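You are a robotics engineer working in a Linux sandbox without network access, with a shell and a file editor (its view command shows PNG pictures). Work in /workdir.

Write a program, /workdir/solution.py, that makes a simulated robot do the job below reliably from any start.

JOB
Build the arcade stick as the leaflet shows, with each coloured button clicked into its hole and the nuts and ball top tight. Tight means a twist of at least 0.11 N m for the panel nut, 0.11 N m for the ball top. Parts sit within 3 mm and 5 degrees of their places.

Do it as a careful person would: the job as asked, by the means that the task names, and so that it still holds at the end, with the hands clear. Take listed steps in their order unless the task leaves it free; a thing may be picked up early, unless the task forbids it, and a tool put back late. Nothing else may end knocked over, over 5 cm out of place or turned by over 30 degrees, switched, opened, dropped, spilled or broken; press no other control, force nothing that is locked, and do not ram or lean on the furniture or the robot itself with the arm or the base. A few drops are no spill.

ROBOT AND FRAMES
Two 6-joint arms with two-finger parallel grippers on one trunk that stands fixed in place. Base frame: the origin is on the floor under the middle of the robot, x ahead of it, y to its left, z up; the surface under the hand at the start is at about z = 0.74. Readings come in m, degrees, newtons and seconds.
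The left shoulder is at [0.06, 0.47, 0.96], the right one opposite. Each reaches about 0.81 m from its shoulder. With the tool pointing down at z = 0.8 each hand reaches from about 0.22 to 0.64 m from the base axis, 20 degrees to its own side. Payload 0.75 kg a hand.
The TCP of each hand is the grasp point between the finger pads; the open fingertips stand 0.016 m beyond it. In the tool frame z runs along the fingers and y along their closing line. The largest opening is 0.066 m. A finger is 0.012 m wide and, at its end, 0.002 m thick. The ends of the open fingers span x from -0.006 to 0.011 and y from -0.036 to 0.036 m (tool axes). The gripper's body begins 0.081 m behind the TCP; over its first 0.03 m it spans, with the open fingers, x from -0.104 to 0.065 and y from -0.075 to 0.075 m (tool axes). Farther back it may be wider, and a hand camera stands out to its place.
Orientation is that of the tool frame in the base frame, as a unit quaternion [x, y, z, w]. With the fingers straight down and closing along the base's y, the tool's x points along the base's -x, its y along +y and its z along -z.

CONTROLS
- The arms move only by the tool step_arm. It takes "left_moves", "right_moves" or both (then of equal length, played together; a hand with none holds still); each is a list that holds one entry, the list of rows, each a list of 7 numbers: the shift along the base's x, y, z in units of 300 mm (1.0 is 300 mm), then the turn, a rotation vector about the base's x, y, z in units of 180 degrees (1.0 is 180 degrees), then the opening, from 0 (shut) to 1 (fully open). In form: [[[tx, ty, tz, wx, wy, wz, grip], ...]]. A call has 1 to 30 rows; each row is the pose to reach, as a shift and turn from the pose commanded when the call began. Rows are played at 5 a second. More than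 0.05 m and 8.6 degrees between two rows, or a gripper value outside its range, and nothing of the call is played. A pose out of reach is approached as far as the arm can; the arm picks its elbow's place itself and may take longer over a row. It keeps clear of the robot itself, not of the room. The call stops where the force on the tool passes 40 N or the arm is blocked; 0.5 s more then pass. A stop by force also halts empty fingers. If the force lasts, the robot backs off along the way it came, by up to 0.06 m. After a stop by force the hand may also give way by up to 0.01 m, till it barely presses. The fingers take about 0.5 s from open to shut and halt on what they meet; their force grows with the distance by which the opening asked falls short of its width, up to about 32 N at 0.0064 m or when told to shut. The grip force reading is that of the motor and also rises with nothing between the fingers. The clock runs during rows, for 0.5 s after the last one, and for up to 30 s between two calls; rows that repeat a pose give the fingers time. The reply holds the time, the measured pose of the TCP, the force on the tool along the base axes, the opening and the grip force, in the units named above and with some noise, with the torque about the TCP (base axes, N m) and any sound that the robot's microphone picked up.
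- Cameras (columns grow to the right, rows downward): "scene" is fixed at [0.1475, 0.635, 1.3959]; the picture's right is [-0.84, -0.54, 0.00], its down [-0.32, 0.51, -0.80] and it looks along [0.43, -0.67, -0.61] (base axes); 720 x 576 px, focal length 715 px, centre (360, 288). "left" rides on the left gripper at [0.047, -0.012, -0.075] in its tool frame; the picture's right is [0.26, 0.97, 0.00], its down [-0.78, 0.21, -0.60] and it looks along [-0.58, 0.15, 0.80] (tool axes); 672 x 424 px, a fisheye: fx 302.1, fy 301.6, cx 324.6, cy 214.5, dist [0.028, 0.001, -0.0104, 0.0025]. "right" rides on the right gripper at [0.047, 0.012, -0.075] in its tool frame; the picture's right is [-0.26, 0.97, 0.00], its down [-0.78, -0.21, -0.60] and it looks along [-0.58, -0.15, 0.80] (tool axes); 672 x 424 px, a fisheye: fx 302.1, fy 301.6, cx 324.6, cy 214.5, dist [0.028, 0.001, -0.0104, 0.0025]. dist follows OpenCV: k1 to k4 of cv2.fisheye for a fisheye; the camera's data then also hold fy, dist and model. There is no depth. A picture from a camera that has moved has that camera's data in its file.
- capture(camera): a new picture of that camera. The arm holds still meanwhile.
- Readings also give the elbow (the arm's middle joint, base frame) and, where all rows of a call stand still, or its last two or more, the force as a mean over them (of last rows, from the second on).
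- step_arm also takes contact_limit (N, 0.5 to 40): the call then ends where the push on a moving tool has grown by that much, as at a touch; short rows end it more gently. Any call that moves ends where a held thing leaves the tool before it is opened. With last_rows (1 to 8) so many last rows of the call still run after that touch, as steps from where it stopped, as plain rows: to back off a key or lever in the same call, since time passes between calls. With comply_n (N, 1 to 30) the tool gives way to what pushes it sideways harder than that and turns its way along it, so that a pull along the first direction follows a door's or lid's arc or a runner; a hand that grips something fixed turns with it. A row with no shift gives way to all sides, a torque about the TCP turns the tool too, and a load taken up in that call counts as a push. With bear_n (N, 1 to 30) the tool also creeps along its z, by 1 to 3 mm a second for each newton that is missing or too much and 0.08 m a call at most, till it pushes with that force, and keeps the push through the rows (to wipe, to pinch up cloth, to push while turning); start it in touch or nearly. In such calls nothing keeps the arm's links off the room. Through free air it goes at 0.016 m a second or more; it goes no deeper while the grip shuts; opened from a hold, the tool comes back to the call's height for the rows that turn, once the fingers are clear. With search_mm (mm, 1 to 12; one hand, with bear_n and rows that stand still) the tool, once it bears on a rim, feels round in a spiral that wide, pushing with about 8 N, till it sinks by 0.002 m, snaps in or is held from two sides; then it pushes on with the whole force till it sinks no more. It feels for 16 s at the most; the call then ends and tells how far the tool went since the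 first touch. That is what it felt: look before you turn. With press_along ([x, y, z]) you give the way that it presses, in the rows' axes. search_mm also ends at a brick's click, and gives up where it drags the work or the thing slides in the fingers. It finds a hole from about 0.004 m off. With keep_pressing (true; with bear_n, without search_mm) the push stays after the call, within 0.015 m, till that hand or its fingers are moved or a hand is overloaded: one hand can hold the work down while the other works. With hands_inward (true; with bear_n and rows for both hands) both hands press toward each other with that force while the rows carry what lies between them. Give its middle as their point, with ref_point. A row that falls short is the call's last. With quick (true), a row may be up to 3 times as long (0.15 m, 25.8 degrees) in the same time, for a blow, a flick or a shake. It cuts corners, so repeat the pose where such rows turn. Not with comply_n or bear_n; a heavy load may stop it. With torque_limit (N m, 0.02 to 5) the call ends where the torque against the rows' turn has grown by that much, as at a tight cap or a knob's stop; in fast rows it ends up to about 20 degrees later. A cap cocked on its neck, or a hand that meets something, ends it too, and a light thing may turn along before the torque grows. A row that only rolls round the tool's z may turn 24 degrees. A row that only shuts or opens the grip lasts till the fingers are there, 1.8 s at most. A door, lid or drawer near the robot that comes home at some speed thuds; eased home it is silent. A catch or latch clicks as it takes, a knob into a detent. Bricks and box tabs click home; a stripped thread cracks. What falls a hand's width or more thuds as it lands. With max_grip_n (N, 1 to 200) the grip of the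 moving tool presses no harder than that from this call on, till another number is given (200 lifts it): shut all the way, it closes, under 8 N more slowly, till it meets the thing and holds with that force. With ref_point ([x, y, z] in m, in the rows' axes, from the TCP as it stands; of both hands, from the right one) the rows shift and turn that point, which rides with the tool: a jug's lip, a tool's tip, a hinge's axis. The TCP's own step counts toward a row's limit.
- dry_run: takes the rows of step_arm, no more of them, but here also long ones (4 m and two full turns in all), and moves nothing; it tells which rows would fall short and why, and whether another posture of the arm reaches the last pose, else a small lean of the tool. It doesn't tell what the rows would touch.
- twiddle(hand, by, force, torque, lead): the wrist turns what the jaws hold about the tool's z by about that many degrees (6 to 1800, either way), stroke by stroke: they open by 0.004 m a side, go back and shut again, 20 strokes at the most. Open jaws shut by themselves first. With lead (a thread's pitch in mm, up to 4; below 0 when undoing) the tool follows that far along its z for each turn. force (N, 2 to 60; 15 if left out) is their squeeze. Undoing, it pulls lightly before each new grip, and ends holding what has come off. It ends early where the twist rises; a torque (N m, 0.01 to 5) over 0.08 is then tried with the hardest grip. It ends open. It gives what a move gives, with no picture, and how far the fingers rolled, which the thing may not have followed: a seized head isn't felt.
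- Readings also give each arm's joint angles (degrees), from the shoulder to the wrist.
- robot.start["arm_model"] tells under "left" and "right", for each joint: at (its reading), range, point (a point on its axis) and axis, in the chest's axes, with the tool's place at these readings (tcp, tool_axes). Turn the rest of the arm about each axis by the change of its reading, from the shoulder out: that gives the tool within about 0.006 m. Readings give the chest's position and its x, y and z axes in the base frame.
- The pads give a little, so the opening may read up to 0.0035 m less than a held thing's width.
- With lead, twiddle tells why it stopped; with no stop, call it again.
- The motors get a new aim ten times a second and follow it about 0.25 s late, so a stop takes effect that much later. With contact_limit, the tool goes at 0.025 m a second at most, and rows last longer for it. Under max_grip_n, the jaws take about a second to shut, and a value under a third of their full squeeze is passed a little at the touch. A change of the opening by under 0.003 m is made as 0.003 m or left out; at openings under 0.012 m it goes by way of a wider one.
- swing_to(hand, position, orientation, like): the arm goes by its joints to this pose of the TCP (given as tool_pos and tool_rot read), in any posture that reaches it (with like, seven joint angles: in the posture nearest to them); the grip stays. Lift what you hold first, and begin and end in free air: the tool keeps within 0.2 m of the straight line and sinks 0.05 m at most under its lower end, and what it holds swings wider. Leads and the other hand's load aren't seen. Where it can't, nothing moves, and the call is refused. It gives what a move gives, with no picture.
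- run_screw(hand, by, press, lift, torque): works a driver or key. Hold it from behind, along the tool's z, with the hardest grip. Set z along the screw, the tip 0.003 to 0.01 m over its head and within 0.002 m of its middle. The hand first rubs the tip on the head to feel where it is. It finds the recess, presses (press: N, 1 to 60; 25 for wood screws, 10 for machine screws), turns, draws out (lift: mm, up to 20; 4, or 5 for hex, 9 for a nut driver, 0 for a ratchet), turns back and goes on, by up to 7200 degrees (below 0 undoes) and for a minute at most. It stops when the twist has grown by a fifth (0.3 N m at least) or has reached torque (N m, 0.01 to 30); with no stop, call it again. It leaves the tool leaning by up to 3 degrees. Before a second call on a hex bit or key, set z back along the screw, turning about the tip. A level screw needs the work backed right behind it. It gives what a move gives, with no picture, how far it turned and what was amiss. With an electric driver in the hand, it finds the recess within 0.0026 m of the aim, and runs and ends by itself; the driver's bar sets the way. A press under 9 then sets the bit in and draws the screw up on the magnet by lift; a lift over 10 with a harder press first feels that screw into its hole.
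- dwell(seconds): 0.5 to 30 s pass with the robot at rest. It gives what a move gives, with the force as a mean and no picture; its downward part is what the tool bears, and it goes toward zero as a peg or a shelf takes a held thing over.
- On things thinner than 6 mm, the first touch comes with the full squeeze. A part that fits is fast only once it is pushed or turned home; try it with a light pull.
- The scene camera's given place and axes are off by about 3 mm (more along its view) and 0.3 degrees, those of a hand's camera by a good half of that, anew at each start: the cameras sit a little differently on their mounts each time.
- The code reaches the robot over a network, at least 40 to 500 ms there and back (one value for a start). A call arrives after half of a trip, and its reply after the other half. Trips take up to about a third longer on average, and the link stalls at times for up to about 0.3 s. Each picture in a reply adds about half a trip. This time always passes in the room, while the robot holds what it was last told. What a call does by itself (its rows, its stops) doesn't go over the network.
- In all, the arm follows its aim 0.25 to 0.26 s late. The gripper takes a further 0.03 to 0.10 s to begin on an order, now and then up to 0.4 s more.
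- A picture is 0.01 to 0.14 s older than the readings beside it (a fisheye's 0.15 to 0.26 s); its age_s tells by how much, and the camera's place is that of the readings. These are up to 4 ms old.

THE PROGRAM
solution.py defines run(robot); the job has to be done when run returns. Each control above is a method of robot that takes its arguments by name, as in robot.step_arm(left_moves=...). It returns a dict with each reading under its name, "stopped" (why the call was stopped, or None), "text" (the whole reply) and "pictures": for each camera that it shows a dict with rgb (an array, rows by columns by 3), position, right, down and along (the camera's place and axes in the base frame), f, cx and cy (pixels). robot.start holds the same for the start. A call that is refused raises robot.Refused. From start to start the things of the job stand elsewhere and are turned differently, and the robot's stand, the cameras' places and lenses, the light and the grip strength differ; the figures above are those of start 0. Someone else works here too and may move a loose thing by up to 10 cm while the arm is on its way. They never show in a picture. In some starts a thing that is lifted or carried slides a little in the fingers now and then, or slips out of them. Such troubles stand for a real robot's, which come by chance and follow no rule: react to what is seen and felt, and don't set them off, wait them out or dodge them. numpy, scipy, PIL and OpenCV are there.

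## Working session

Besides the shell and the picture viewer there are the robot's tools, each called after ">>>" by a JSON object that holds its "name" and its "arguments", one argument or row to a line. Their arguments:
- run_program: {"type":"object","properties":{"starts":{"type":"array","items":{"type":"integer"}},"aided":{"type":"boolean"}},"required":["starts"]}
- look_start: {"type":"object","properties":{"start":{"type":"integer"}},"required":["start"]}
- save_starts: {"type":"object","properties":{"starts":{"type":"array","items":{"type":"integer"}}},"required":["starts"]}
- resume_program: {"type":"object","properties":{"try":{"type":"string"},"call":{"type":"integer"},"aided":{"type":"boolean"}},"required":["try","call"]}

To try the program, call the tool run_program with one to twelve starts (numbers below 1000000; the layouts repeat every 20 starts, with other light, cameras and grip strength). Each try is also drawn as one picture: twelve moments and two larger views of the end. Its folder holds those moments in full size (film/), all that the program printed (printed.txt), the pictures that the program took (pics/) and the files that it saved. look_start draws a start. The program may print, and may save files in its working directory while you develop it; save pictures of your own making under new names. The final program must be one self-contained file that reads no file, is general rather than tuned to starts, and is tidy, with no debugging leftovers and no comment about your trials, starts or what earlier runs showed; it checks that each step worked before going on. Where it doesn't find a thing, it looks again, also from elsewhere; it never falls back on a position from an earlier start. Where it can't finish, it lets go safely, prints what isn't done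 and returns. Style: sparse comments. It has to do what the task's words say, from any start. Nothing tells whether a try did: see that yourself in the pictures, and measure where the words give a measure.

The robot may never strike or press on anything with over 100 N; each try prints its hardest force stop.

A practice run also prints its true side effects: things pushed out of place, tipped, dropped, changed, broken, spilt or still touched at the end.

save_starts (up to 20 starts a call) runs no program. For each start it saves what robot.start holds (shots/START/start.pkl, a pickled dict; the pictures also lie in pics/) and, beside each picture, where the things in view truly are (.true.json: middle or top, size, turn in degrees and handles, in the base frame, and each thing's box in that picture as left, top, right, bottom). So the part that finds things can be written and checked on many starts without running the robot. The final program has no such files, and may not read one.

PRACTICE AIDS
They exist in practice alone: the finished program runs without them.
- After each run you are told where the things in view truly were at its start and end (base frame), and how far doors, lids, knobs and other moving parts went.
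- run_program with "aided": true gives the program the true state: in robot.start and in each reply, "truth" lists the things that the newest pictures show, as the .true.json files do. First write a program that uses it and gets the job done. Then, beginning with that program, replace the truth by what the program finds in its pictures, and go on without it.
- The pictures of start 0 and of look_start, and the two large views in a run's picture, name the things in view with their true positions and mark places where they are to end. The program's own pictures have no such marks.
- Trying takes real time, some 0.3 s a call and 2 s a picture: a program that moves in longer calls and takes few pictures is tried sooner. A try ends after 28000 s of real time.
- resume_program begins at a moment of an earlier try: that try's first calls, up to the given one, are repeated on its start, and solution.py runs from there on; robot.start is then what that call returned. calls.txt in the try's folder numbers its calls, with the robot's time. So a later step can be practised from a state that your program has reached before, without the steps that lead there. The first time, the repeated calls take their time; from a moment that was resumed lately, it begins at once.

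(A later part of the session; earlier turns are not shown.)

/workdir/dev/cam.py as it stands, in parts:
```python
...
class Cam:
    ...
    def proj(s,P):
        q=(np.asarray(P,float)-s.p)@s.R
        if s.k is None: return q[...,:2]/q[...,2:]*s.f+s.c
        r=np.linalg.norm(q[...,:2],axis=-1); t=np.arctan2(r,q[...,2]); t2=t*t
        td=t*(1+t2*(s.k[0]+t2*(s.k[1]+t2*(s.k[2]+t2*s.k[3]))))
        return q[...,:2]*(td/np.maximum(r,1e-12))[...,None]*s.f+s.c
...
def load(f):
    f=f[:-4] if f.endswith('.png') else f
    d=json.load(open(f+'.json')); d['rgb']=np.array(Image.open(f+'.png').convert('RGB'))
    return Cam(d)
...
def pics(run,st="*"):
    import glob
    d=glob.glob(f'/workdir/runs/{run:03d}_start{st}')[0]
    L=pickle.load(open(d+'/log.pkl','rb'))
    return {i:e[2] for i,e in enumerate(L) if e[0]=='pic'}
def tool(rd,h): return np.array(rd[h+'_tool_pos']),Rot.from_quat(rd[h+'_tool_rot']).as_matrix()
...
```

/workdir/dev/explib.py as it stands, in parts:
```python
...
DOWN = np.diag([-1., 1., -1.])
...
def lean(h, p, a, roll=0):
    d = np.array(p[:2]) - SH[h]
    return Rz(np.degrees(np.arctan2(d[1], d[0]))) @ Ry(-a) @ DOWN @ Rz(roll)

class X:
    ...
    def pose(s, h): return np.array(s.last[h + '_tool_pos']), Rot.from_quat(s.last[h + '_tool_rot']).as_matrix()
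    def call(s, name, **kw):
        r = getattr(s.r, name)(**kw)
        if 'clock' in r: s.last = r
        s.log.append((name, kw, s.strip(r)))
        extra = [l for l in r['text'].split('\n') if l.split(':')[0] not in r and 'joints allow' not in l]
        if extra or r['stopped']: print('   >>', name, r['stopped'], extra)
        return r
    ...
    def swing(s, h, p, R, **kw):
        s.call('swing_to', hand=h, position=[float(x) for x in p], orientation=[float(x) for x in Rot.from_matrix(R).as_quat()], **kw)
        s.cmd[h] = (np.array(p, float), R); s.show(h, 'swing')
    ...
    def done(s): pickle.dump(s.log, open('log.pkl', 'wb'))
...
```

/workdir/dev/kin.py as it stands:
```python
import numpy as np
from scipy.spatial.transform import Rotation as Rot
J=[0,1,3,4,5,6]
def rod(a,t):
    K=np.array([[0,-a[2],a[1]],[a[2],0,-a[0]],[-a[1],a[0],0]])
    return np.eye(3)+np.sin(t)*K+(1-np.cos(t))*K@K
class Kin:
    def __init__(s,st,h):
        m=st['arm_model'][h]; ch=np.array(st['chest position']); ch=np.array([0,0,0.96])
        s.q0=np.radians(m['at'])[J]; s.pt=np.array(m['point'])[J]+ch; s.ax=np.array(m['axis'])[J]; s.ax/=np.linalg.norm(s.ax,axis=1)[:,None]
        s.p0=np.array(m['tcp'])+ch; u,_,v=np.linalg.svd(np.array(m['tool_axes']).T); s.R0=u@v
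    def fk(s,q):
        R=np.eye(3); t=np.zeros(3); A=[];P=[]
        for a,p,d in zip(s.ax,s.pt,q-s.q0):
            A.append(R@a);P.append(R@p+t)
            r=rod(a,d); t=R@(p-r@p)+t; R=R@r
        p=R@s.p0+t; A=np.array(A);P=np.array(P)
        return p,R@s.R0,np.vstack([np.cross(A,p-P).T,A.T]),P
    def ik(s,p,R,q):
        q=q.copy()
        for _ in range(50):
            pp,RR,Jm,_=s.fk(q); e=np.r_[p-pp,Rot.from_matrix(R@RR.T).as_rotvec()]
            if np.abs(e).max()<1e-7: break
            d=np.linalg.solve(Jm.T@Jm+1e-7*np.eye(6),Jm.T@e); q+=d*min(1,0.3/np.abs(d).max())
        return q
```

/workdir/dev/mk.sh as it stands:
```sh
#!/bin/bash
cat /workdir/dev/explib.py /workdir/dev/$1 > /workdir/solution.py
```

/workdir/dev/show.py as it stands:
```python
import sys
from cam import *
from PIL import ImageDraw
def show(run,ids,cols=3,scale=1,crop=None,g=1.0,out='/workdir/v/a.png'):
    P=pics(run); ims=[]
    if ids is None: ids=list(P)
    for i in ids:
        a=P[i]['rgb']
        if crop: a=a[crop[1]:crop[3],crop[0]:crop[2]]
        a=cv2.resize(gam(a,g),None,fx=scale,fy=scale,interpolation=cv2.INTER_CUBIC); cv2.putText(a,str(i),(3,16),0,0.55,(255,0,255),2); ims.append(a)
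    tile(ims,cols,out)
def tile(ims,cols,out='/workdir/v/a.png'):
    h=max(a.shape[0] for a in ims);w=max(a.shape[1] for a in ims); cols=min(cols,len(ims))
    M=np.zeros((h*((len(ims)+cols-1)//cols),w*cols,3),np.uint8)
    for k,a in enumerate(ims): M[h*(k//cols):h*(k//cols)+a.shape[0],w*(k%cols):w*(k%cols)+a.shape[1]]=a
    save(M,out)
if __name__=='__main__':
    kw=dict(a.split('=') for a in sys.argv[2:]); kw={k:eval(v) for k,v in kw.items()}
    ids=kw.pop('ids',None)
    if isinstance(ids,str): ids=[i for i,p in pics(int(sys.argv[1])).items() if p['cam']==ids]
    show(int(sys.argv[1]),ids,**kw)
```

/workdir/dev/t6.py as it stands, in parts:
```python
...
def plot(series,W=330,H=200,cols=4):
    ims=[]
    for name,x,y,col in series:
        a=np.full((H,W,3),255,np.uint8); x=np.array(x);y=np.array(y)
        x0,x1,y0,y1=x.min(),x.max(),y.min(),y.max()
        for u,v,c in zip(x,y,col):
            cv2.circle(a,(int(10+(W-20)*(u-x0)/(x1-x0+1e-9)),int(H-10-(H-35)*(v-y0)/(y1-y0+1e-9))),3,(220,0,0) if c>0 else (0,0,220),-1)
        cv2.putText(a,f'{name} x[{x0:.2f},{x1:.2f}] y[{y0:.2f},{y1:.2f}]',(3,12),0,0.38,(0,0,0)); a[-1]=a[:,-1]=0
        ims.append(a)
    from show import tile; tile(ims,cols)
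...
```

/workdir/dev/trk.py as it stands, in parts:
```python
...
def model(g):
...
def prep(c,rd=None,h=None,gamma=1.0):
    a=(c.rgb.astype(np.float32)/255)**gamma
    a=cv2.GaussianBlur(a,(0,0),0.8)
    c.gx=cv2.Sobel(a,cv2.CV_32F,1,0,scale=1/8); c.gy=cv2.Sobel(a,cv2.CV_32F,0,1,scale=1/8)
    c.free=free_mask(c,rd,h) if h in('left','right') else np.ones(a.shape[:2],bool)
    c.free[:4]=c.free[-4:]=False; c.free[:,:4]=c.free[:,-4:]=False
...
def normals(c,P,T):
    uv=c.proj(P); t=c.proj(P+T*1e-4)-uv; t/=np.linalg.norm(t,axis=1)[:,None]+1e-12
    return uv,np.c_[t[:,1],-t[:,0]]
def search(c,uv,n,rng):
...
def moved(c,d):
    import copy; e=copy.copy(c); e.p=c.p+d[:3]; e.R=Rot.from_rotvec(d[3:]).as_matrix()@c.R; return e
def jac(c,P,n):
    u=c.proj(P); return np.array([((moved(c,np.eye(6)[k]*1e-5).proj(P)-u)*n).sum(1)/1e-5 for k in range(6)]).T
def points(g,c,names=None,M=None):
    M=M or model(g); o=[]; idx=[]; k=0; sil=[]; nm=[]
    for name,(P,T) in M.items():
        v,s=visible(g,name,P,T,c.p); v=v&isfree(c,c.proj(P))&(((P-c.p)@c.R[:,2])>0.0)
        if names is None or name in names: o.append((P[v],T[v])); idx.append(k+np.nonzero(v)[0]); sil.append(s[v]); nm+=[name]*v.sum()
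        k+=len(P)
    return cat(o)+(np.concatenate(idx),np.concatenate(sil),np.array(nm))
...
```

View /workdir/v/a.png

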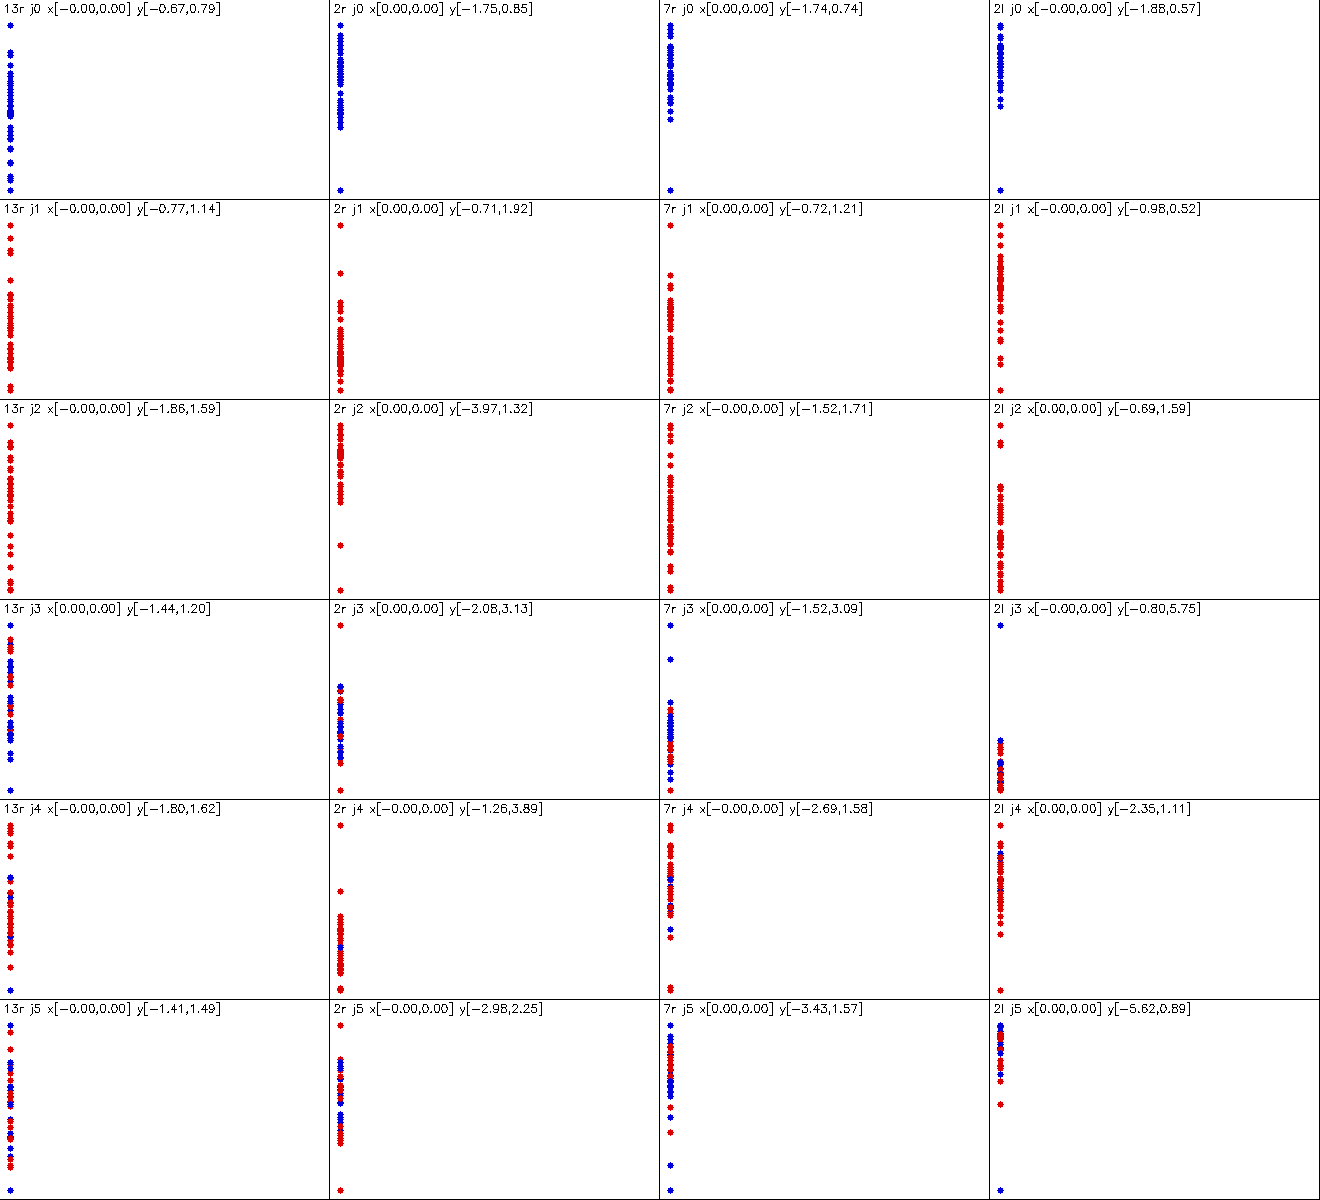

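```bash
cd /workdir/dev; cat > t7.py <<'E'
from kin import *
import pickle,glob
np.set_printoptions(precision=2,suppress=True,linewidth=200)
D=pickle.load(open('D6.pkl','rb'))
for key,v in D.items():
    h=key[1]
    L=pickle.load(open(glob.glob(f'/workdir/runs/006_start{key[0]}')[0]+'/log.pkl','rb'))
    for d in v:
        k=d['i']-3
        while L[k][0] in('pic','capture'): k-=1
        d['mv']=np.degrees(d['q'])-np.array(L[k][2][h+'_joint angles'])[J]
def feats(d,opt):
    p,R,Jm,P=d['K'].fk(d['q']); A=Jm[3:].T
    c=d['cp']; Jc=np.vstack([np.cross(A,c-P).T,A.T]); W=p-0.2*R[:,2]; E=P[2]
    cols=[];pr=[];nm=[]
    def add(col,s,n): cols.append(col);pr.append(s);nm.append(n)
    for k in range(6): add(Jc[:,k],.04,'o')
    for k in range(3): add(np.r_[R[:,k],0,0,0],.002,'mt')
    for k in range(3): add(np.r_[0,0,0,R[:,k]],.004,'mr')
    for k in range(3): add(np.eye(6)[k],.003,'b')
    def lev(j,x): return -np.cross(A[j],x-P[j])[2]
    def rot(a,o): return np.r_[np.cross(a,c-o),a]
    if 'tool' in opt:
        for k in range(2): add(rot(R[:,k],W),.04,'tool')
    if 'base' in opt:
        for k in range(2): add(rot(np.eye(3)[k],P[1]),.02,'base')
    if 'geo' in opt:
        for j in range(1,5): add(rot(np.cross(A[j],A[j+1]) if j!=1 else (E-P[1])/.3,P[j+1]),.02,'tw')
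        add(np.r_[(E-P[1])/.3,0,0,0],.003,'len');add(np.r_[(W-E)/.3,0,0,0],.003,'len')
    if 'flex' in opt:
        for j,x in((1,W),(2,p),(3,p),(4,p)): add(Jc[:,j]*lev(j,x),.1,'flex')
    if 'lash' in opt:
        for j in range(6): add(Jc[:,j]*np.clip(d['mv'][j],-1,1),.01,'lash')
    if 'gl' in opt:
        for j in(3,4,5): add(Jc[:,j]*np.tanh(lev(j,p-0.1*R[:,2]+0.01*R[:,0])/.01),.01,'gl')
    return np.array(cols).T,np.array(pr),np.array(nm)
def run(opt,verbose=False):
    o=[]
    for key,v in D.items():
        ys=[np.r_[d['p']-d['cp'],Rot.from_matrix(d['R']@d['cR'].T).as_rotvec()] for d in v]
        Fs=[feats(d,opt) for d in v]; pr=Fs[0][1]; nm=Fs[0][2]
        Ws=[np.linalg.inv(np.linalg.inv(d['H'])*1+np.diag([.0003**2]*3+[.001**2]*3)) for d in v]
        w=np.ones(len(v))
        for it in range(4):
            H=np.diag(1/pr**2)+sum(a*F[0].T@W@F[0] for a,F,W in zip(w,Fs,Ws)); x=np.linalg.solve(H,sum(a*F[0].T@W@y for a,F,W,y in zip(w,Fs,Ws,ys)))
            r=np.array([y-F[0]@x for y,F in zip(ys,Fs)]); m=np.array([a@W@a for a,W in zip(r,Ws)]); w=1/(1+m/(3*np.median(m)))
        rt=np.array([a[:3]+np.cross(a[3:],d['tp']-d['cp']) for a,d in zip(r,v)]); o.append(np.median(m))
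        if verbose:
            print(key,'tcp mm',1.48*np.median(np.abs(rt),0)*1e3,'deg',np.degrees(1.48*np.median(np.abs(r[:,3:]),0)))
            print('    ',*[f"{n} {x[nm==n]*(1e3 if n in('mt','b','len') else 57.3)}" for n in dict.fromkeys(nm)])
    print(opt,np.array(o))
if __name__=='__main__':
  for opt in('','tool','base','geo','flex','lash','gl','tool base geo','tool flex','tool lash','tool gl'): run(opt)
  run('tool base geo flex lash gl',True)
E
python3 t7.py
```

```text
 [12.09 24.43 11.3  29.66  5.64 30.43]
tool [12.11 24.41 11.3  29.77  5.61 30.49]
base [ 6.58 23.17  8.12 27.23  4.29 26.12]
geo [11.17 20.03  9.93 28.82  4.27 30.86]
flex [11.93 24.33  9.69 29.59  5.61 23.22]
lash [11.06 23.35 12.97 28.63  5.81 31.  ]
gl [12.05 23.17 10.41 27.98  5.64 29.86]
tool base geo [ 6.56 19.68  6.44 23.47  3.83 29.43]
tool flex [11.93 24.35  9.73 29.59  5.59 23.18]
tool lash [11.01 23.3  12.98 28.73  5.8  31.08]
tool gl [12.04 23.23 10.41 28.02  5.61 29.91]
(7, 'left') tcp mm [0.73 0.59 0.81] deg [0.19 0.23 0.12]
     o [ 0.3   0.02 -0.31 -0.52  0.45  0.91] mt [-0.   -0.02 -2.24] mr [-0.01 -0.02  0.  ] b [ 1.31 -0.8  -0.08] tool [ 0.07 -0.11] base [0.32 0.74] tw [ 0.17 -0.02 -0.03 -0.08] len [-0.83 -1.37] flex [-0.67 -1.17  1.59  0.75] lash [ 0.   -0.   -0.    0.    0.03 -0.02] gl [-0.03 -0.   -0.15]
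(7, 'right') tcp mm [1.76 1.17 1.59] deg [0.24 0.37 0.2 ]
     o [-0.18 -0.32 -0.32  1.18 -3.09 -0.4 ] mt [ 1.54  1.68 -1.17] mr [ 0.07 -0.04 -0.02] b [-11.75  -2.19  -3.27] tool [-0.11  0.28] base [-0.15  0.17] tw [-0.13  1.15  1.17 -0.23] len [2.1  0.67] flex [ 0.14  0.68  3.29 -2.32] lash [ 0.   -0.06 -0.   -0.01 -0.02 -0.05] gl [ 0.17  0.08 -0.49]
(2, 'left') tcp mm [0.98 0.64 0.71] deg [0.18 0.31 0.16]
     o [ 1.52 -0.44  0.2  -5.21 -2.22  1.28] mt [2.73 0.52 0.06] mr [ 0.02 -0.1  -0.02] b [-4.53 -4.08  3.15] tool [-0.04 -0.05] base [0.8  0.37] tw [-0.13 -0.47 -0.26 -0.04] len [-0.83 -0.29] flex [-0.38  0.97 -1.25 -0.75] lash [-0.   -0.02 -0.01  0.04 -0.    0.05] gl [0.03 0.01 0.09]
(2, 'right') tcp mm [1.76 1.51 0.45] deg [0.26 0.42 0.19]
     o [ 0.08 -0.45 -0.48 -0.71  1.24 -2.16] mt [ 2.07 -0.4  -7.23] mr [ 0.01 -0.15 -0.01] b [ 2.28  3.14 -2.07] tool [-0.19  0.19] base [-1.03  1.22] tw [-0.15  0.57  0.57 -0.43] len [ 0.42 -2.75] flex [-1.08 -0.74 -2.19 -1.88] lash [ 0.02 -0.03  0.02  0.04  0.04  0.02] gl [ 0.13  0.09 -0.51]
(13, 'left') tcp mm [0.63 0.62 0.45] deg [0.16 0.21 0.09]
     o [ 0.12 -0.76  0.13 -1.16 -0.06 -0.71] mt [-0.19  1.39  0.03] mr [ 0.05  0.01 -0.01] b [-2.77 -1.11  0.44] tool [-0.07  0.06] base [0.31 0.22] tw [-0.24  0.3   0.23  0.17] len [0.07 1.05] flex [ 0.9  -0.52 -0.95  1.78] lash [ 0.02 -0.02  0.01 -0.    0.    0.01] gl [-0.03 -0.05  0.09]
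(13, 'right') tcp mm [2.78 1.7  1.16] deg [0.27 0.74 0.22]
     o [ 1.23  1.72 -0.93 -3.46  1.41  2.69] mt [ 1.1   0.41 -4.52] mr [ 0.02 -0.08  0.03] b [ 2.55 -1.48  1.94] tool [ 0.01 -0.06] base [-0.12  0.11] tw [-0.26 -0.64 -0.8  -0.1 ] len [1.9  0.31] flex [-1.63  1.21  2.22 -4.96] lash [ 0.02 -0.01 -0.02  0.05 -0.02  0.04] gl [0.06 0.09 0.07]
tool base geo flex lash gl [ 5.48 18.53  7.76 19.72  4.06 26.27]
```

```bash
cd /workdir/dev; cat > t8.py <<'E'
from t7 import *
for key in [(13,'right'),(2,'right')]:
    v=D[key]
    ys=[np.r_[d['p']-d['cp'],Rot.from_matrix(d['R']@d['cR'].T).as_rotvec()] for d in v]
    Fs=[feats(d,'base') for d in v]; pr=Fs[0][1]
    Ws=[np.linalg.inv(np.linalg.inv(d['H'])*1+np.diag([.0003**2]*3+[.001**2]*3)) for d in v]
    H=np.diag(1/pr**2)+sum(F[0].T@W@F[0] for F,W in zip(Fs,Ws)); x=np.linalg.solve(H,sum(F[0].T@W@y for F,W,y in zip(Fs,Ws,ys)))
    print(key)
    for d,y,F in list(zip(v,ys,Fs))[:24]:
        r=y-F[0]@x; C=np.linalg.inv(d['H'])
        print(d['i'],np.round(np.degrees(d['q'])),'r',r[:3]*1e3,np.degrees(r[3:]),'sd',np.sqrt(np.diag(C))[:3].max()*1e3//.01/100,'creep',(d['cp']-d['tp']-d['tR']@[.047,.012,-.075])*1e3)
E
python3 t8.py
```

```text
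(13, 'right')
191 [ 45.  45.  50.   0.  74. 160.] r [-3.61  1.5   0.52] [-0.21 -0.63  0.13] sd 0.57 creep [ 1.19  0.36 -0.03]
194 [ 44.  45.  48.   2.  77. 152.] r [-4.65  1.35  0.82] [-0.17 -0.8   0.08] sd 0.57 creep [1.2  0.65 0.07]
197 [ 45.  45.  51.   0.  73. 160.] r [-3.3   1.41  0.61] [-0.23 -0.54  0.13] sd 0.59 creep [ 1.56  0.43 -0.2 ]
202 [ 25.  33.  68.  -0.  56. 149.] r [ 0.56 -4.89 -0.17] [ 0.74 -0.08 -0.04] sd 0.84 creep [ 1.3   0.45 -0.1 ]
207 [40. 21. 90. -0. 53.  9.] r [2.31 1.92 2.94] [-0.29  0.68 -0.02] sd 0.64 creep [0.44 0.69 0.15]
212 [  33.   35.   68.    0.   64. -148.] r [1.35 2.76 2.05] [-0.34  0.06  0.06] sd 0.8 creep [ 0.76  0.09 -0.22]
217 [  38.   23.   94.   -0.   42. -151.] r [-2.43 -1.8  -0.83] [ 0.15 -0.3  -0.26] sd 0.46 creep [ 0.7   0.27 -0.32]
220 [  38.   23.   94.   -1.   43. -148.] r [-1.82  1.06 -1.04] [-0.01 -0.14 -0.16] sd 0.67 creep [ 0.77  0.3  -0.09]
223 [  38.   23.   94.   -0.   41. -151.] r [-2.49 -1.86 -0.78] [ 0.13 -0.26 -0.25] sd 0.46 creep [ 1.06  0.28 -0.1 ]
228 [ 30.  14. 103.   0.  35.  47.] r [1.5  0.98 1.57] [-0.11  0.55 -0.03] sd 1.34 creep [ 0.59  0.99 -0.3 ]
233 [ 42.  14. 106.   1.  36.  58.] r [ 0.82 -1.82  0.45] [0.15 0.37 0.04] sd 1.03 creep [ 0.58  1.05 -0.08]
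238 [47. 26. 82. -0. 67. 11.] r [ 1.83 -2.29  0.99] [0.08 0.43 0.1 ] sd 1.02 creep [ 0.54  1.12 -0.05]
243 [26. 27. 97. -0. 18.  4.] r [-2.3  -0.18 -1.61] [-0.   -0.72 -0.11] sd 1.52 creep [ 0.18  0.72 -0.37]
246 [26. 27. 96.  1. 20.  3.] r [-1.85 -0.5  -2.05] [ 0.06 -0.62 -0.01] sd 1.68 creep [0.6  1.01 0.16]
249 [26. 27. 96.  0. 18.  3.] r [-1.78 -0.18 -1.56] [-0.01 -0.59 -0.11] sd 1.62 creep [ 0.21  1.22 -0.33]
254 [  31.    0.  123.   -0.   38. -142.] r [ 2.69 -0.59  0.13] [-0.06  0.24  0.23] sd 0.76 creep [0.94 0.01 0.01]
264 [ 49.  48.  47.  -0.  60. -51.] r [-1.49  0.55  0.06] [-0.01 -0.3  -0.34] sd 0.57 creep [0.27 0.23 0.09]
269 [40. 56. 39.  0. 84. -2.] r [-3.94  3.56 -2.91] [-0.44 -0.93 -0.67] sd 0.92 creep [0.37 0.89 0.01]
272 [40. 56. 34. -0. 88.  3.] r [-4.55  6.29 -1.76] [-0.61 -0.87 -0.81] sd 1.12 creep [0.52 1.03 0.06]
275 [40. 56. 39.  0. 84. -2.] r [-4.09  4.88 -5.53] [ 0.47 -1.44  0.16] sd 1.18 creep [0.57 0.74 0.2 ]
285 [47. 46. 48. -0. 74.  4.] r [-2.89 -0.28 -0.59] [-0.01 -0.44 -0.18] sd 0.84 creep [ 0.45  0.76 -0.17]
290 [54. 43. 57.  0. 72.  6.] r [0.89 0.34 0.45] [-0.18  0.03 -0.01] sd 0.93 creep [0.05 0.99 0.13]
295 [24. 29. 88. -0. 38. 15.] r [-1.76  0.64 -1.14] [-0.1  -0.42 -0.22] sd 2.09 creep [ 0.24  0.98 -0.14]
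301 [24. 29. 88.  1. 38. 14.] r [-0.98  0.33 -0.93] [-0.09 -0.18 -0.15] sd 1.97 creep [0.48 0.74 0.2 ]
(2, 'right')
191 [ 35.   6. 111.   0.  45. -60.] r [ 1.94 -3.16  0.2 ] [0.3  0.28 0.55] sd 1.42 creep [-0.24  0.5   0.21]
194 [ 33.   7. 108.   4.  48. -72.] r [-0.08 -2.96 -0.18] [ 0.42 -0.05  0.21] sd 1.52 creep [-0.19  0.47  0.16]
197 [ 34.   7. 111.   0.  45. -60.] r [ 1.82 -3.89 -0.04] [0.29 0.28 0.59] sd 1.35 creep [-0.47  0.56  0.42]
202 [ 50.  28.  87.   0.  48. -72.] r [ 2.44 -0.2   0.48] [-0.2   0.4   0.15] sd 0.71 creep [-0.25  0.24 -0.05]
207 [ 40.  16. 115.   0.  18. -14.] r [-4.92  1.41 -2.79] [-0.02 -0.86 -0.22] sd 0.64 creep [-0.48  0.69 -0.18]
212 [  32.   32.   75.    0.   71. -156.] r [1.16 0.07 0.43] [-0.04  0.12  0.07] sd 0.77 creep [ 0.6   0.29 -0.07]
217 [ 42.  36.  68.   0.  54. 149.] r [-2.09 -0.22  0.82] [ 0.1  -0.44 -0.02] sd 0.49 creep [0.88 0.59 0.13]
220 [ 42.  35.  70.   4.  55. 140.] r [-1.89 -0.13  0.24] [ 0.05 -0.35 -0.03] sd 0.46 creep [0.93 0.43 0.43]
223 [ 42.  36.  69.   0.  54. 149.] r [-1.39 -0.07  0.66] [ 0.07 -0.38 -0.03] sd 0.46 creep [0.23 0.64 0.17]
228 [41. 32. 78.  0. 52. -7.] r [22.11 -1.34 10.08] [-0.19  5.46 -0.  ] sd 1.53 creep [-0.16  0.83 -0.02]
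233 [ 48.  11. 109.   0.  36. 148.] r [ 3.   -0.58  1.31] [ 0.11  0.62 -0.25] sd 0.72 creep [0.56 0.83 0.27]
243 [52. 24. 93.  0. 35. 47.] r [ 0.03 -0.39  0.59] [0.02 0.09 0.18] sd 0.62 creep [-0.04  0.75  0.38]
246 [52. 26. 89.  4. 37. 39.] r [-0.2   0.21  0.99] [-0.06  0.15  0.09] sd 0.66 creep [0.19 1.13 0.31]
249 [52. 26. 92.  0. 35. 46.] r [-0.13 -1.02  0.2 ] [0.06 0.08 0.22] sd 0.66 creep [-0.06  0.78  0.53]
254 [ 38.  37.  60.   0.  74. -48.] r [-3.58  1.45  0.58] [-0.21 -0.62 -0.2 ] sd 1.04 creep [-0.16  0.76 -0.03]
259 [ 60.  25.  81.   0.  56. 160.] r [ 1.25 -2.42 -0.21] [0.34 0.05 0.33] sd 1.4 creep [0.61 0.57 0.15]
264 [43. 24. 92. -0. 56.  1.] r [0.37 2.34 2.06] [-0.33  0.28 -0.28] sd 0.53 creep [-0.31  0.31 -0.59]
269 [ 53.  32.  79.  -0.  46. -60.] r [ 1.94 -2.73 -3.44] [ 0.71 -0.06  0.49] sd 0.84 creep [ 0.09  0.21 -0.1 ]
272 [ 54.  32.  78.  -4.  48. -51.] r [ 2.   -2.23 -1.06] [0.34 0.25 0.37] sd 0.84 creep [0.33 0.15 0.14]
275 [ 53.  32.  79.  -0.  46. -60.] r [ 2.22 -2.82 -3.64] [ 0.7  -0.04  0.51] sd 0.77 creep [-0.37  0.32  0.08]
280 [  42.   12.  103.   -0.   46. -161.] r [-4.34  1.49  0.37] [-0.19 -0.7   0.01] sd 0.66 creep [0.77 0.24 0.13]
285 [ 33.  44.  53.   0.  82. 142.] r [ 3.68 -4.37 -0.01] [ 0.65  0.66 -0.41] sd 0.98 creep [ 0.72  0.53 -0.08]
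290 [28. 19. 96.  0. 42. 54.] r [ 0.27 -1.27 -3.31] [ 0.02 -0.4  -0.  ] sd 2.7 creep [0.22 1.19 0.27]
295 [ 38.  30.  79.  -0.  48. 151.] r [-0.95 -1.3   0.77] [ 0.25 -0.33 -0.06] sd 0.54 creep [0.26 0.55 0.12]
```

```bash
cd /workdir/dev; cat > t9.py <<'E'
from ba import *
import copy,sys
np.set_printoptions(precision=3,suppress=True,linewidth=200)
D=pickle.load(open('D6.pkl','rb')); g=pickle.load(open('g2.pkl','rb'))
gamma=float(sys.argv[1])
ORG={7:[.45,-.01,0],2:[.5,-.01,0],13:[.55,-.01,0]}
cams=[];grp=[]
for gi,((st,h),v) in enumerate(D.items()):
    P=pics(6,st)
    for d in v:
        p=P[d['i']]; c=Cam(p); prep(c,p['reading'],h,gamma); c.p=d['p']-ORG[st]; c.R=d['R']; c.rgb=None
        c.gx=c.gx.astype(np.float16); c.gy=c.gy.astype(np.float16); cams.append(c); grp.append(gi)
    print(st,h,c.f,c.c,c.k)
def intr(c,d):
    e=copy.copy(c); e.f=c.f+d[:2]; e.c=c.c+d[2:4]; e.k=c.k+np.r_[d[4:6]*.01,0,0]; return e
keys=[k for k in G if k not in('ct','sx','sy','thr','dv','u3','u0')]
g.update(dv=.038,u0=-.0138,u3=.0922)
NI=6; tot=np.zeros((6,NI))
for rng in (3,2,2,1.5,1.5):
    M=model(g); allP=np.vstack([v[0] for v in M.values()])
    dP=np.array([(np.vstack([v[0] for v in model({**g,k:g[k]+1e-5}).values()])-allP)/1e-5 for k in keys])
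    nk=len(keys); S=np.diag([1/.01**2]*nk+[1/3.**2]*(6*NI)); b=np.zeros(len(S)); back=[]; t=np.zeros(2)
    for c,gi in zip(cams,grp):
        e=copy.copy(c); e.gx=c.gx.astype(np.float32); e.gy=c.gy.astype(np.float32)
        P,T,idx,sil,nm=points(g,c,M=M); uv,n=normals(c,P,T); off,w=search(e,uv,n,rng); w=w*np.where(sil,1,.4)/(1+(off/(0.4*rng))**2)**2
        J=jac(c,P,n); K=np.zeros((len(P),len(S))); K[:,:nk]=np.einsum('kij,ij->ik',dP[:,idx],-J[:,:3])
        for k in range(NI): K[:,nk+gi*NI+k]=((intr(c,np.eye(NI)[k]*.01).proj(P)-uv)*n).sum(1)/.01
        A=(J.T*w)@J+np.diag([1/.01**2]*3+[1/.05**2]*3); B=(J.T*w)@K; a=(J.T*w)@off; Ai=np.linalg.inv(A)
        S+=(K.T*w)@K-B.T@Ai@B; b+=(K.T*w)@off-B.T@Ai@a; back.append((Ai,B,a)); t+=[(w*off**2).sum(),w.sum()]
    dk=np.linalg.solve(S,b); g={**g,**{k:g[k]+d for k,d in zip(keys,dk)}}; di=dk[nk:].reshape(6,NI); tot+=di
    cams=[intr(moved(c,Ai@(a-B@dk)),di[gi]) for c,gi,(Ai,B,a) in zip(cams,grp,back)]
    print(rng,'rms',round(np.sqrt(t[0]/t[1]),3),'w',int(t[1]))
print(tot); print(' '.join(f'{k}={g[k]*1e3:.2f}' for k in keys))
pickle.dump(g,open(f'g3_{gamma}.pkl','wb'))
E
python3 t9.py 1.0; python3 t9.py 2.0 | tail -9
```

```text
7 left [302.1 301.6] [324.6 214.5] [ 0.028  0.001 -0.01   0.003]
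7 right [302.1 301.6] [324.6 214.5] [ 0.028  0.001 -0.01   0.003]
2 left [302.1 301.6] [324.6 214.5] [ 0.028  0.001 -0.01   0.003]
2 right [302.1 301.6] [324.6 214.5] [ 0.028  0.001 -0.01   0.003]
13 left [302.1 301.6] [324.6 214.5] [ 0.028  0.001 -0.01   0.003]
13 right [302.1 301.6] [324.6 214.5] [ 0.028  0.001 -0.01   0.003]
3 rms 0.433 w 43894
2 rms 0.333 w 38214
2 rms 0.33 w 38368
1.5 rms 0.274 w 33874
1.5 rms 0.272 w 34041
[[-0.441 -1.447  1.542 -1.312 -0.49   0.443]
 [-0.392 -0.487 -0.214  0.16  -0.181  0.341]
 [ 0.778  0.991  0.417 -2.578 -0.652  0.252]
 [-1.457 -1.619 -0.006 -0.648  0.489 -0.202]
 [-0.805 -1.719  0.415 -0.568  0.119  0.01 ]
 [-1.077 -1.567 -0.454 -2.337 -0.18   0.081]]
cx=79.14 cy=119.43 cr=13.59 wall=3.73 bx=53.16 by=93.21 fl=755.58 px=2.75 py=70.32 po=25.15 pi=23.10 pt=769.91 mx0=-204.29 mx1=94.03 my0=-330.29 my1=329.01 tx0=-63.01 tx1=85.31 ty0=-313.74 ty1=-160.58 tz=753.09 pcx=-35.09 pcy=238.11 pr=13.41 pz=766.74 hr=14.89 jr=10.74 sr=3.40 ju=-69.95 jv=2.01 u1=20.11 u2=56.07 v0=20.00 v1=31.98 v2=31.94 v3=25.92
1.5 rms 0.27 w 33267
1.5 rms 0.267 w 33481
[[-0.38  -1.105  1.729 -1.735 -0.528  0.409]
 [ 0.274  0.046 -0.236  0.127 -0.525  0.562]
 [ 1.087  1.32   0.446 -2.984 -0.861  0.327]
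 [-0.971 -0.929 -0.327 -1.141 -0.006  0.028]
 [-0.6   -1.443  0.972 -0.631 -0.119  0.133]
 [-0.405 -0.728 -0.584 -2.537 -0.467  0.245]]
cx=79.06 cy=119.36 cr=14.06 wall=3.68 bx=53.18 by=93.22 fl=754.46 px=2.72 py=70.14 po=25.15 pi=23.10 pt=770.26 mx0=-203.88 mx1=93.60 my0=-329.43 my1=328.69 tx0=-63.16 tx1=85.02 ty0=-313.07 ty1=-160.40 tz=753.16 pcx=-35.16 pcy=238.05 pr=13.33 pz=766.56 hr=14.98 jr=10.89 sr=3.63 ju=-69.84 jv=2.06 u1=20.24 u2=56.21 v0=20.03 v1=32.03 v2=31.98 v3=25.94
```

```bash
cd /workdir/dev; cat > plt.py <<'E'
import numpy as np,cv2
from show import tile
PAL=[(220,0,0),(0,0,220),(0,160,0),(230,140,0),(160,0,160),(0,160,160)]
def plot(series,W=330,H=200,cols=4,line=False):
    ims=[]
    for name,x,y,col in series:
        a=np.full((H,W,3),255,np.uint8); x=np.array(x,float);y=np.array(y,float)
        x0,x1,y0,y1=x.min(),x.max(),y.min(),y.max()
        f=lambda u,v:(int(10+(W-20)*(u-x0)/(x1-x0+1e-9)),int(H-10-(H-35)*(v-y0)/(y1-y0+1e-9)))
        cv2.line(a,f(x0,0),f(x1,0),(200,200,200));cv2.line(a,f(0,y0),f(0,y1),(200,200,200))
        for u,v,c in zip(x,y,np.broadcast_to(col,x.shape)): cv2.circle(a,f(u,v),2,PAL[int(c)%6],-1)
        cv2.putText(a,f'{name} x[{x0:.2f},{x1:.2f}] y[{y0:.2f},{y1:.2f}]',(3,12),0,0.38,(0,0,0)); a[-1]=a[:,-1]=0
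        ims.append(a)
    tile(ims,cols)
E
cat > t10.py <<'E'
from kin import *
from plt import *
import pickle,glob
from cam import tool
S={}
for si,st in enumerate((7,2,13)):
    L=pickle.load(open(glob.glob(f'/workdir/runs/006_start{st}')[0]+'/log.pkl','rb'))
    K={h:Kin(L[0][2],h) for h in('left','right')}; cmd={}; prev={}
    for name,kw,r in L[1:]:
        if name=='swing_to': h=kw['hand']; cmd[h]=(np.array(kw['position']),Rot.from_quat(kw['orientation']).as_matrix()); hold=False
        elif name=='step_arm':
            h='left' if 'left_moves' in kw else 'right'; rows=kw[h+'_moves'][0]; w=np.array(rows[-1]); hold=len(rows)>1 and rows[-1]==rows[-2]
            cmd[h]=(cmd[h][0]+w[:3]*.3,Rot.from_rotvec(w[3:6]*np.pi).as_matrix()@cmd[h][1])
        else: continue
        q=K[h].ik(*tool(r,h),np.radians(r[h+'_joint angles'])[J])
        if hold and not r['stopped'] and 'out of reach' not in r['text']:
            qc=K[h].ik(*cmd[h],q); S.setdefault(h,[]).append(np.r_[np.degrees(q-prev[h]),np.degrees(qc-q),si])
        prev[h]=q
o=[]
for h in S:
    A=np.array(S[h])
    for j in range(6): o.append((f'{h} j{j}',np.clip(A[:,j],-4,4),A[:,6+j],A[:,12]))
plot(o,W=420,H=280,cols=3)
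E
python3 t10.py
```

```text
(no output)
```

View /workdir/v/a.png

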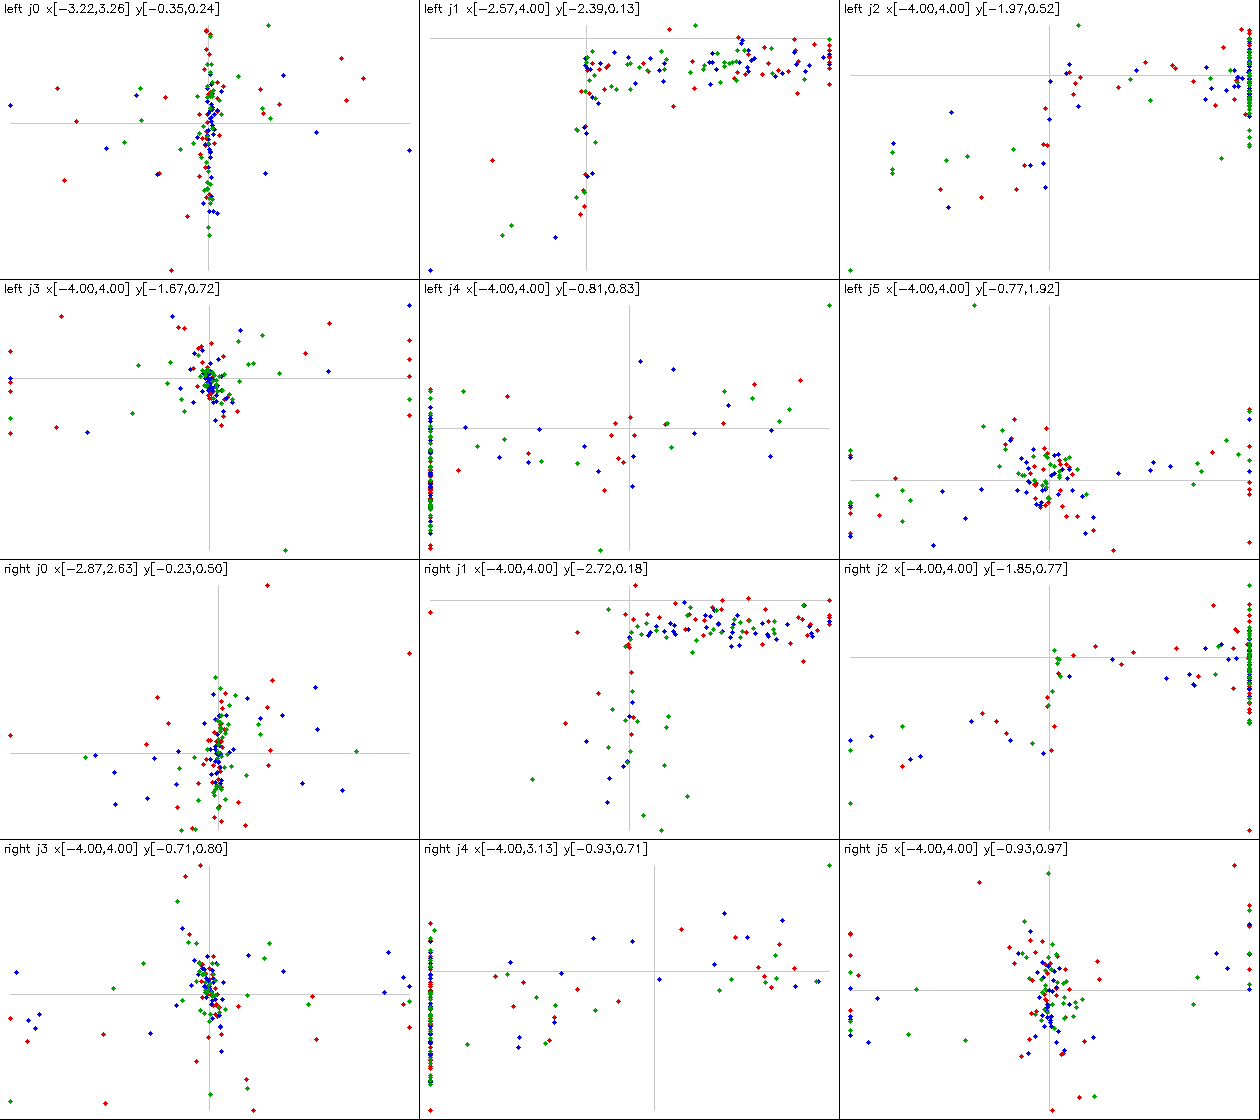

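```bash
cd /workdir/dev; cat > e5.py <<'E'

J=[0,1,3,4,5,6]
def rod(a,t):
    K=np.array([[0,-a[2],a[1]],[a[2],0,-a[0]],[-a[1],a[0],0]])
    return np.eye(3)+np.sin(t)*K+(1-np.cos(t))*K@K
class Kin:
    def __init__(s,st,h):
        m=st['arm_model'][h]; ch=np.array([0,0,0.96])
        s.q0=np.radians(m['at'])[J]; s.pt=np.array(m['point'])[J]+ch; s.ax=np.array(m['axis'])[J]; s.ax/=np.linalg.norm(s.ax,axis=1)[:,None]
        s.p0=np.array(m['tcp'])+ch; u,_,v=np.linalg.svd(np.array(m['tool_axes']).T); s.R0=u@v
    def fk(s,q):
        R=np.eye(3); t=np.zeros(3); A=[];P=[]
        for a,p,d in zip(s.ax,s.pt,q-s.q0):
            A.append(R@a);P.append(R@p+t)
            r=rod(a,d); t=R@(p-r@p)+t; R=R@r
        p=R@s.p0+t; A=np.array(A);P=np.array(P)
        return p,R@s.R0,np.vstack([np.cross(A,p-P).T,A.T]),P
    def ik(s,p,R,q):
        q=q.copy()
        for _ in range(50):
            pp,RR,Jm,_=s.fk(q); e=np.r_[p-pp,Rot.from_matrix(R@RR.T).as_rotvec()]
            if np.abs(e).max()<1e-7: break
            d=np.linalg.solve(Jm.T@Jm+1e-7*np.eye(6),Jm.T@e); q+=d*min(1,0.3/np.abs(d).max())
        return q
def run(robot):
    x = X(robot); x.show=lambda *a:None; h='right'; K=Kin(robot.start,h); out=[]
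    try:
        p=np.array([0.55,-0.05,0.93]); R=lean(h,p,32)
        x.swing('left', [0.2, 0.40, 1.05], DOWN)
        x.swing(h,p,R)
        q=lambda:K.ik(*x.pose(h),np.radians(x.last[h+'_joint angles'])[J])
        q0=K.ik(p,R,q())
        def go(tag,ds):
            p0,R0=x.cmd[h]; rows=[]
            for d in ds:
                a,b=K.fk(q0+np.radians(d))[:2]
                rows.append([float(v) for v in np.r_[(a-p0)/.3,Rot.from_matrix(b@R0.T).as_rotvec()/np.pi,1]])
            r=x.call('step_arm',right_moves=[rows]); x.cmd[h]=(a,b)
            out.append((tag,r['clock'],d,np.degrees(q()-q0),x.pose(h)[0],r[h+'_wrist_force']))
        s=np.array([0,-1.2,-.5,0,0,0]); D=np.array([.2,.9,.5,.25,.25,.25])
        # step then creep
        for sg in(1,-1):
            go('pre',[s-sg*3*D]*2)
            for k in range(10): go('creep%d'%sg,[s+sg*2*D])
        # step, recentre
        for sg in(1,-1):
            go('rc',[s+sg*3*D]*2+[s+sg*2*D])
            for k in range(5): go('rc%d'%sg,[s+sg*2*D])
        # staircase
        for a in np.r_[np.arange(0,3,.2),np.arange(3,-3,-.2),np.arange(-3,3,.2)]: go('stair',[s+a*D])
        # pulses from centre
        for n in(1,2,4):
            for a in(.8,1,1.2,1.5,2,-.8,-1,-1.2,-1.5,-2):
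                c=out[-1][3]+s
                go('pulse %d %.1f'%(n,a),[c+a*D]*n+[c+np.sign(a)*max(abs(a)-1,0)*D])
        # dither
        for k in range(6):
            c=s+np.random.default_rng(k).normal(size=6)*.4
            go('dith',[c+a*D*(-1)**i for i,a in enumerate(np.linspace(3,0.6,12))]+[c])
    finally:
        pickle.dump(out,open('out.pkl','wb')); x.done()
E
./mk.sh e5.py
```

```text
(no output)
```

>>> {"name": "run_program", "arguments": {
  "starts": [2],
  "aided": true
}}

```text
start 2: the program crashed; ended at 5 s after 3 calls; force stops 0; side effects: none; picture: runs/007_start2/film.png
truly, at the start (base frame, m): encoder board middle [0.35, 0.08, 0.766], turned -90.0 degrees; joystick unit middle [0.306, -0.05, 0.794], turned 67.0 degrees; top panel middle [0.465, 0.228, 0.765], turned 0.0 degrees; shaft sleeve middle [0.504, -0.152, 0.768], turned -178.0 degrees; dust washer middle [0.333, -0.175, 0.761], turned -90.0 degrees; panel nut middle [0.385, -0.175, 0.756], turned 0.0 degrees; panel nut middle [0.397, -0.241, 0.756], turned -33.0 degrees; panel nut middle [0.439, -0.336, 0.756], turned -9.0 degrees; panel nut middle [0.394, -0.303, 0.756], turned -156.0 degrees; blue arcade button middle [0.554, -0.368, 0.755], turned -128.0 degrees; red arcade button middle [0.497, -0.358, 0.755], turned -70.0 degrees; yellow arcade button middle [0.511, -0.246, 0.765], turned -90.0 degrees; white arcade button middle [0.563, -0.246, 0.765], turned -90.0 degrees; white arcade button middle [0.459, -0.192, 0.765], turned -90.0 degrees; yellow arcade button middle [0.511, -0.192, 0.765], turned -90.0 degrees; blue arcade button middle [0.563, -0.192, 0.765], turned -90.0 degrees
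truly, at the end (base frame, m): encoder board middle [0.35, 0.08, 0.766], turned -90.0 degrees; joystick unit middle [0.306, -0.05, 0.794], turned 67.0 degrees; top panel middle [0.465, 0.228, 0.765], turned 0.0 degrees; shaft sleeve middle [0.504, -0.152, 0.768], turned -178.0 degrees; dust washer middle [0.333, -0.175, 0.761], turned -90.0 degrees; panel nut middle [0.385, -0.175, 0.756], turned 0.0 degrees; panel nut middle [0.397, -0.241, 0.756], turned -33.0 degrees; panel nut middle [0.439, -0.336, 0.756], turned -9.0 degrees; panel nut middle [0.394, -0.303, 0.756], turned -156.0 degrees; blue arcade button middle [0.554, -0.368, 0.755], turned -128.0 degrees; red arcade button middle [0.497, -0.358, 0.755], turned -70.0 degrees; yellow arcade button middle [0.511, -0.246, 0.765], turned -90.0 degrees; white arcade button middle [0.563, -0.246, 0.765], turned -90.0 degrees; white arcade button middle [0.459, -0.192, 0.765], turned -90.0 degrees; yellow arcade button middle [0.511, -0.192, 0.765], turned -90.0 degrees; blue arcade button middle [0.563, -0.192, 0.765], turned -90.0 degrees
Traceback (most recent call last):
  File "solution.py", line 100, in run
    go('pre',[s-sg*3*D]*2)
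    ~~^^^^^^^^^^^^^^^^^^^^
  File "solution.py", line 95, in go
    r=x.call('step_arm',right_moves=[rows]); x.cmd[h]=(a,b)
  File "solution.py", line 21, in call
    r = getattr(s.r, name)(**kw)
Refused: row 1 steps farther than a row can; nothing moved
```

```bash
cd /workdir/dev; python3 - <<'E'
s=open('e5.py').read()
s=s.replace("right_moves=[rows]);","right_moves=[rows],**({'quick':True} if tag in('pre','dith','rc') else {}));").replace("go('creep%d'%sg,[s+sg*2*D])","go('creep%d'%sg,[s+sg*2*D]) if k else go('creep%d'%sg,[s,s+sg*2*D])")
open('e5.py','w').write(s)
E
./mk.sh e5.py
```

```text
(no output)
```

>>> {"name": "run_program", "arguments": {
  "starts": [2],
  "aided": true
}}

```text
start 2: the program ran to its end; ended at 198 s after 147 calls; force stops 0; side effects: none; picture: runs/008_start2/film.png
truly, at the start (base frame, m): encoder board middle [0.35, 0.08, 0.766], turned -90.0 degrees; joystick unit middle [0.306, -0.05, 0.794], turned 67.0 degrees; top panel middle [0.465, 0.228, 0.765], turned 0.0 degrees; shaft sleeve middle [0.504, -0.152, 0.768], turned -178.0 degrees; dust washer middle [0.333, -0.175, 0.761], turned -90.0 degrees; panel nut middle [0.385, -0.175, 0.756], turned 0.0 degrees; panel nut middle [0.397, -0.241, 0.756], turned -33.0 degrees; panel nut middle [0.439, -0.336, 0.756], turned -9.0 degrees; panel nut middle [0.394, -0.303, 0.756], turned -156.0 degrees; blue arcade button middle [0.554, -0.368, 0.755], turned -128.0 degrees; red arcade button middle [0.497, -0.358, 0.755], turned -70.0 degrees; yellow arcade button middle [0.511, -0.246, 0.765], turned -90.0 degrees; white arcade button middle [0.563, -0.246, 0.765], turned -90.0 degrees; white arcade button middle [0.459, -0.192, 0.765], turned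 -90.0 degrees; yellow arcade button middle [0.511, -0.192, 0.765], turned -90.0 degrees; blue arcade button middle [0.563, -0.192, 0.765], turned -90.0 degrees
truly, at the end (base frame, m): encoder board middle [0.35, 0.08, 0.766], turned -90.0 degrees; joystick unit middle [0.306, -0.05, 0.794], turned 67.0 degrees; top panel middle [0.465, 0.228, 0.765], turned 0.0 degrees; shaft sleeve middle [0.504, -0.152, 0.768], turned -178.0 degrees; dust washer middle [0.333, -0.175, 0.761], turned -90.0 degrees; panel nut middle [0.385, -0.175, 0.756], turned 0.0 degrees; panel nut middle [0.397, -0.241, 0.756], turned -33.0 degrees; panel nut middle [0.439, -0.336, 0.756], turned -9.0 degrees; panel nut middle [0.394, -0.303, 0.756], turned -156.0 degrees; blue arcade button middle [0.554, -0.368, 0.755], turned -128.0 degrees; red arcade button middle [0.497, -0.358, 0.755], turned -70.0 degrees; yellow arcade button middle [0.511, -0.246, 0.765], turned -90.0 degrees; white arcade button middle [0.563, -0.246, 0.765], turned -90.0 degrees; white arcade button middle [0.459, -0.192, 0.765], turned -90.0 degrees; yellow arcade button middle [0.511, -0.192, 0.765], turned -90.0 degrees; blue arcade button middle [0.563, -0.192, 0.765], turned -90.0 degrees
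```

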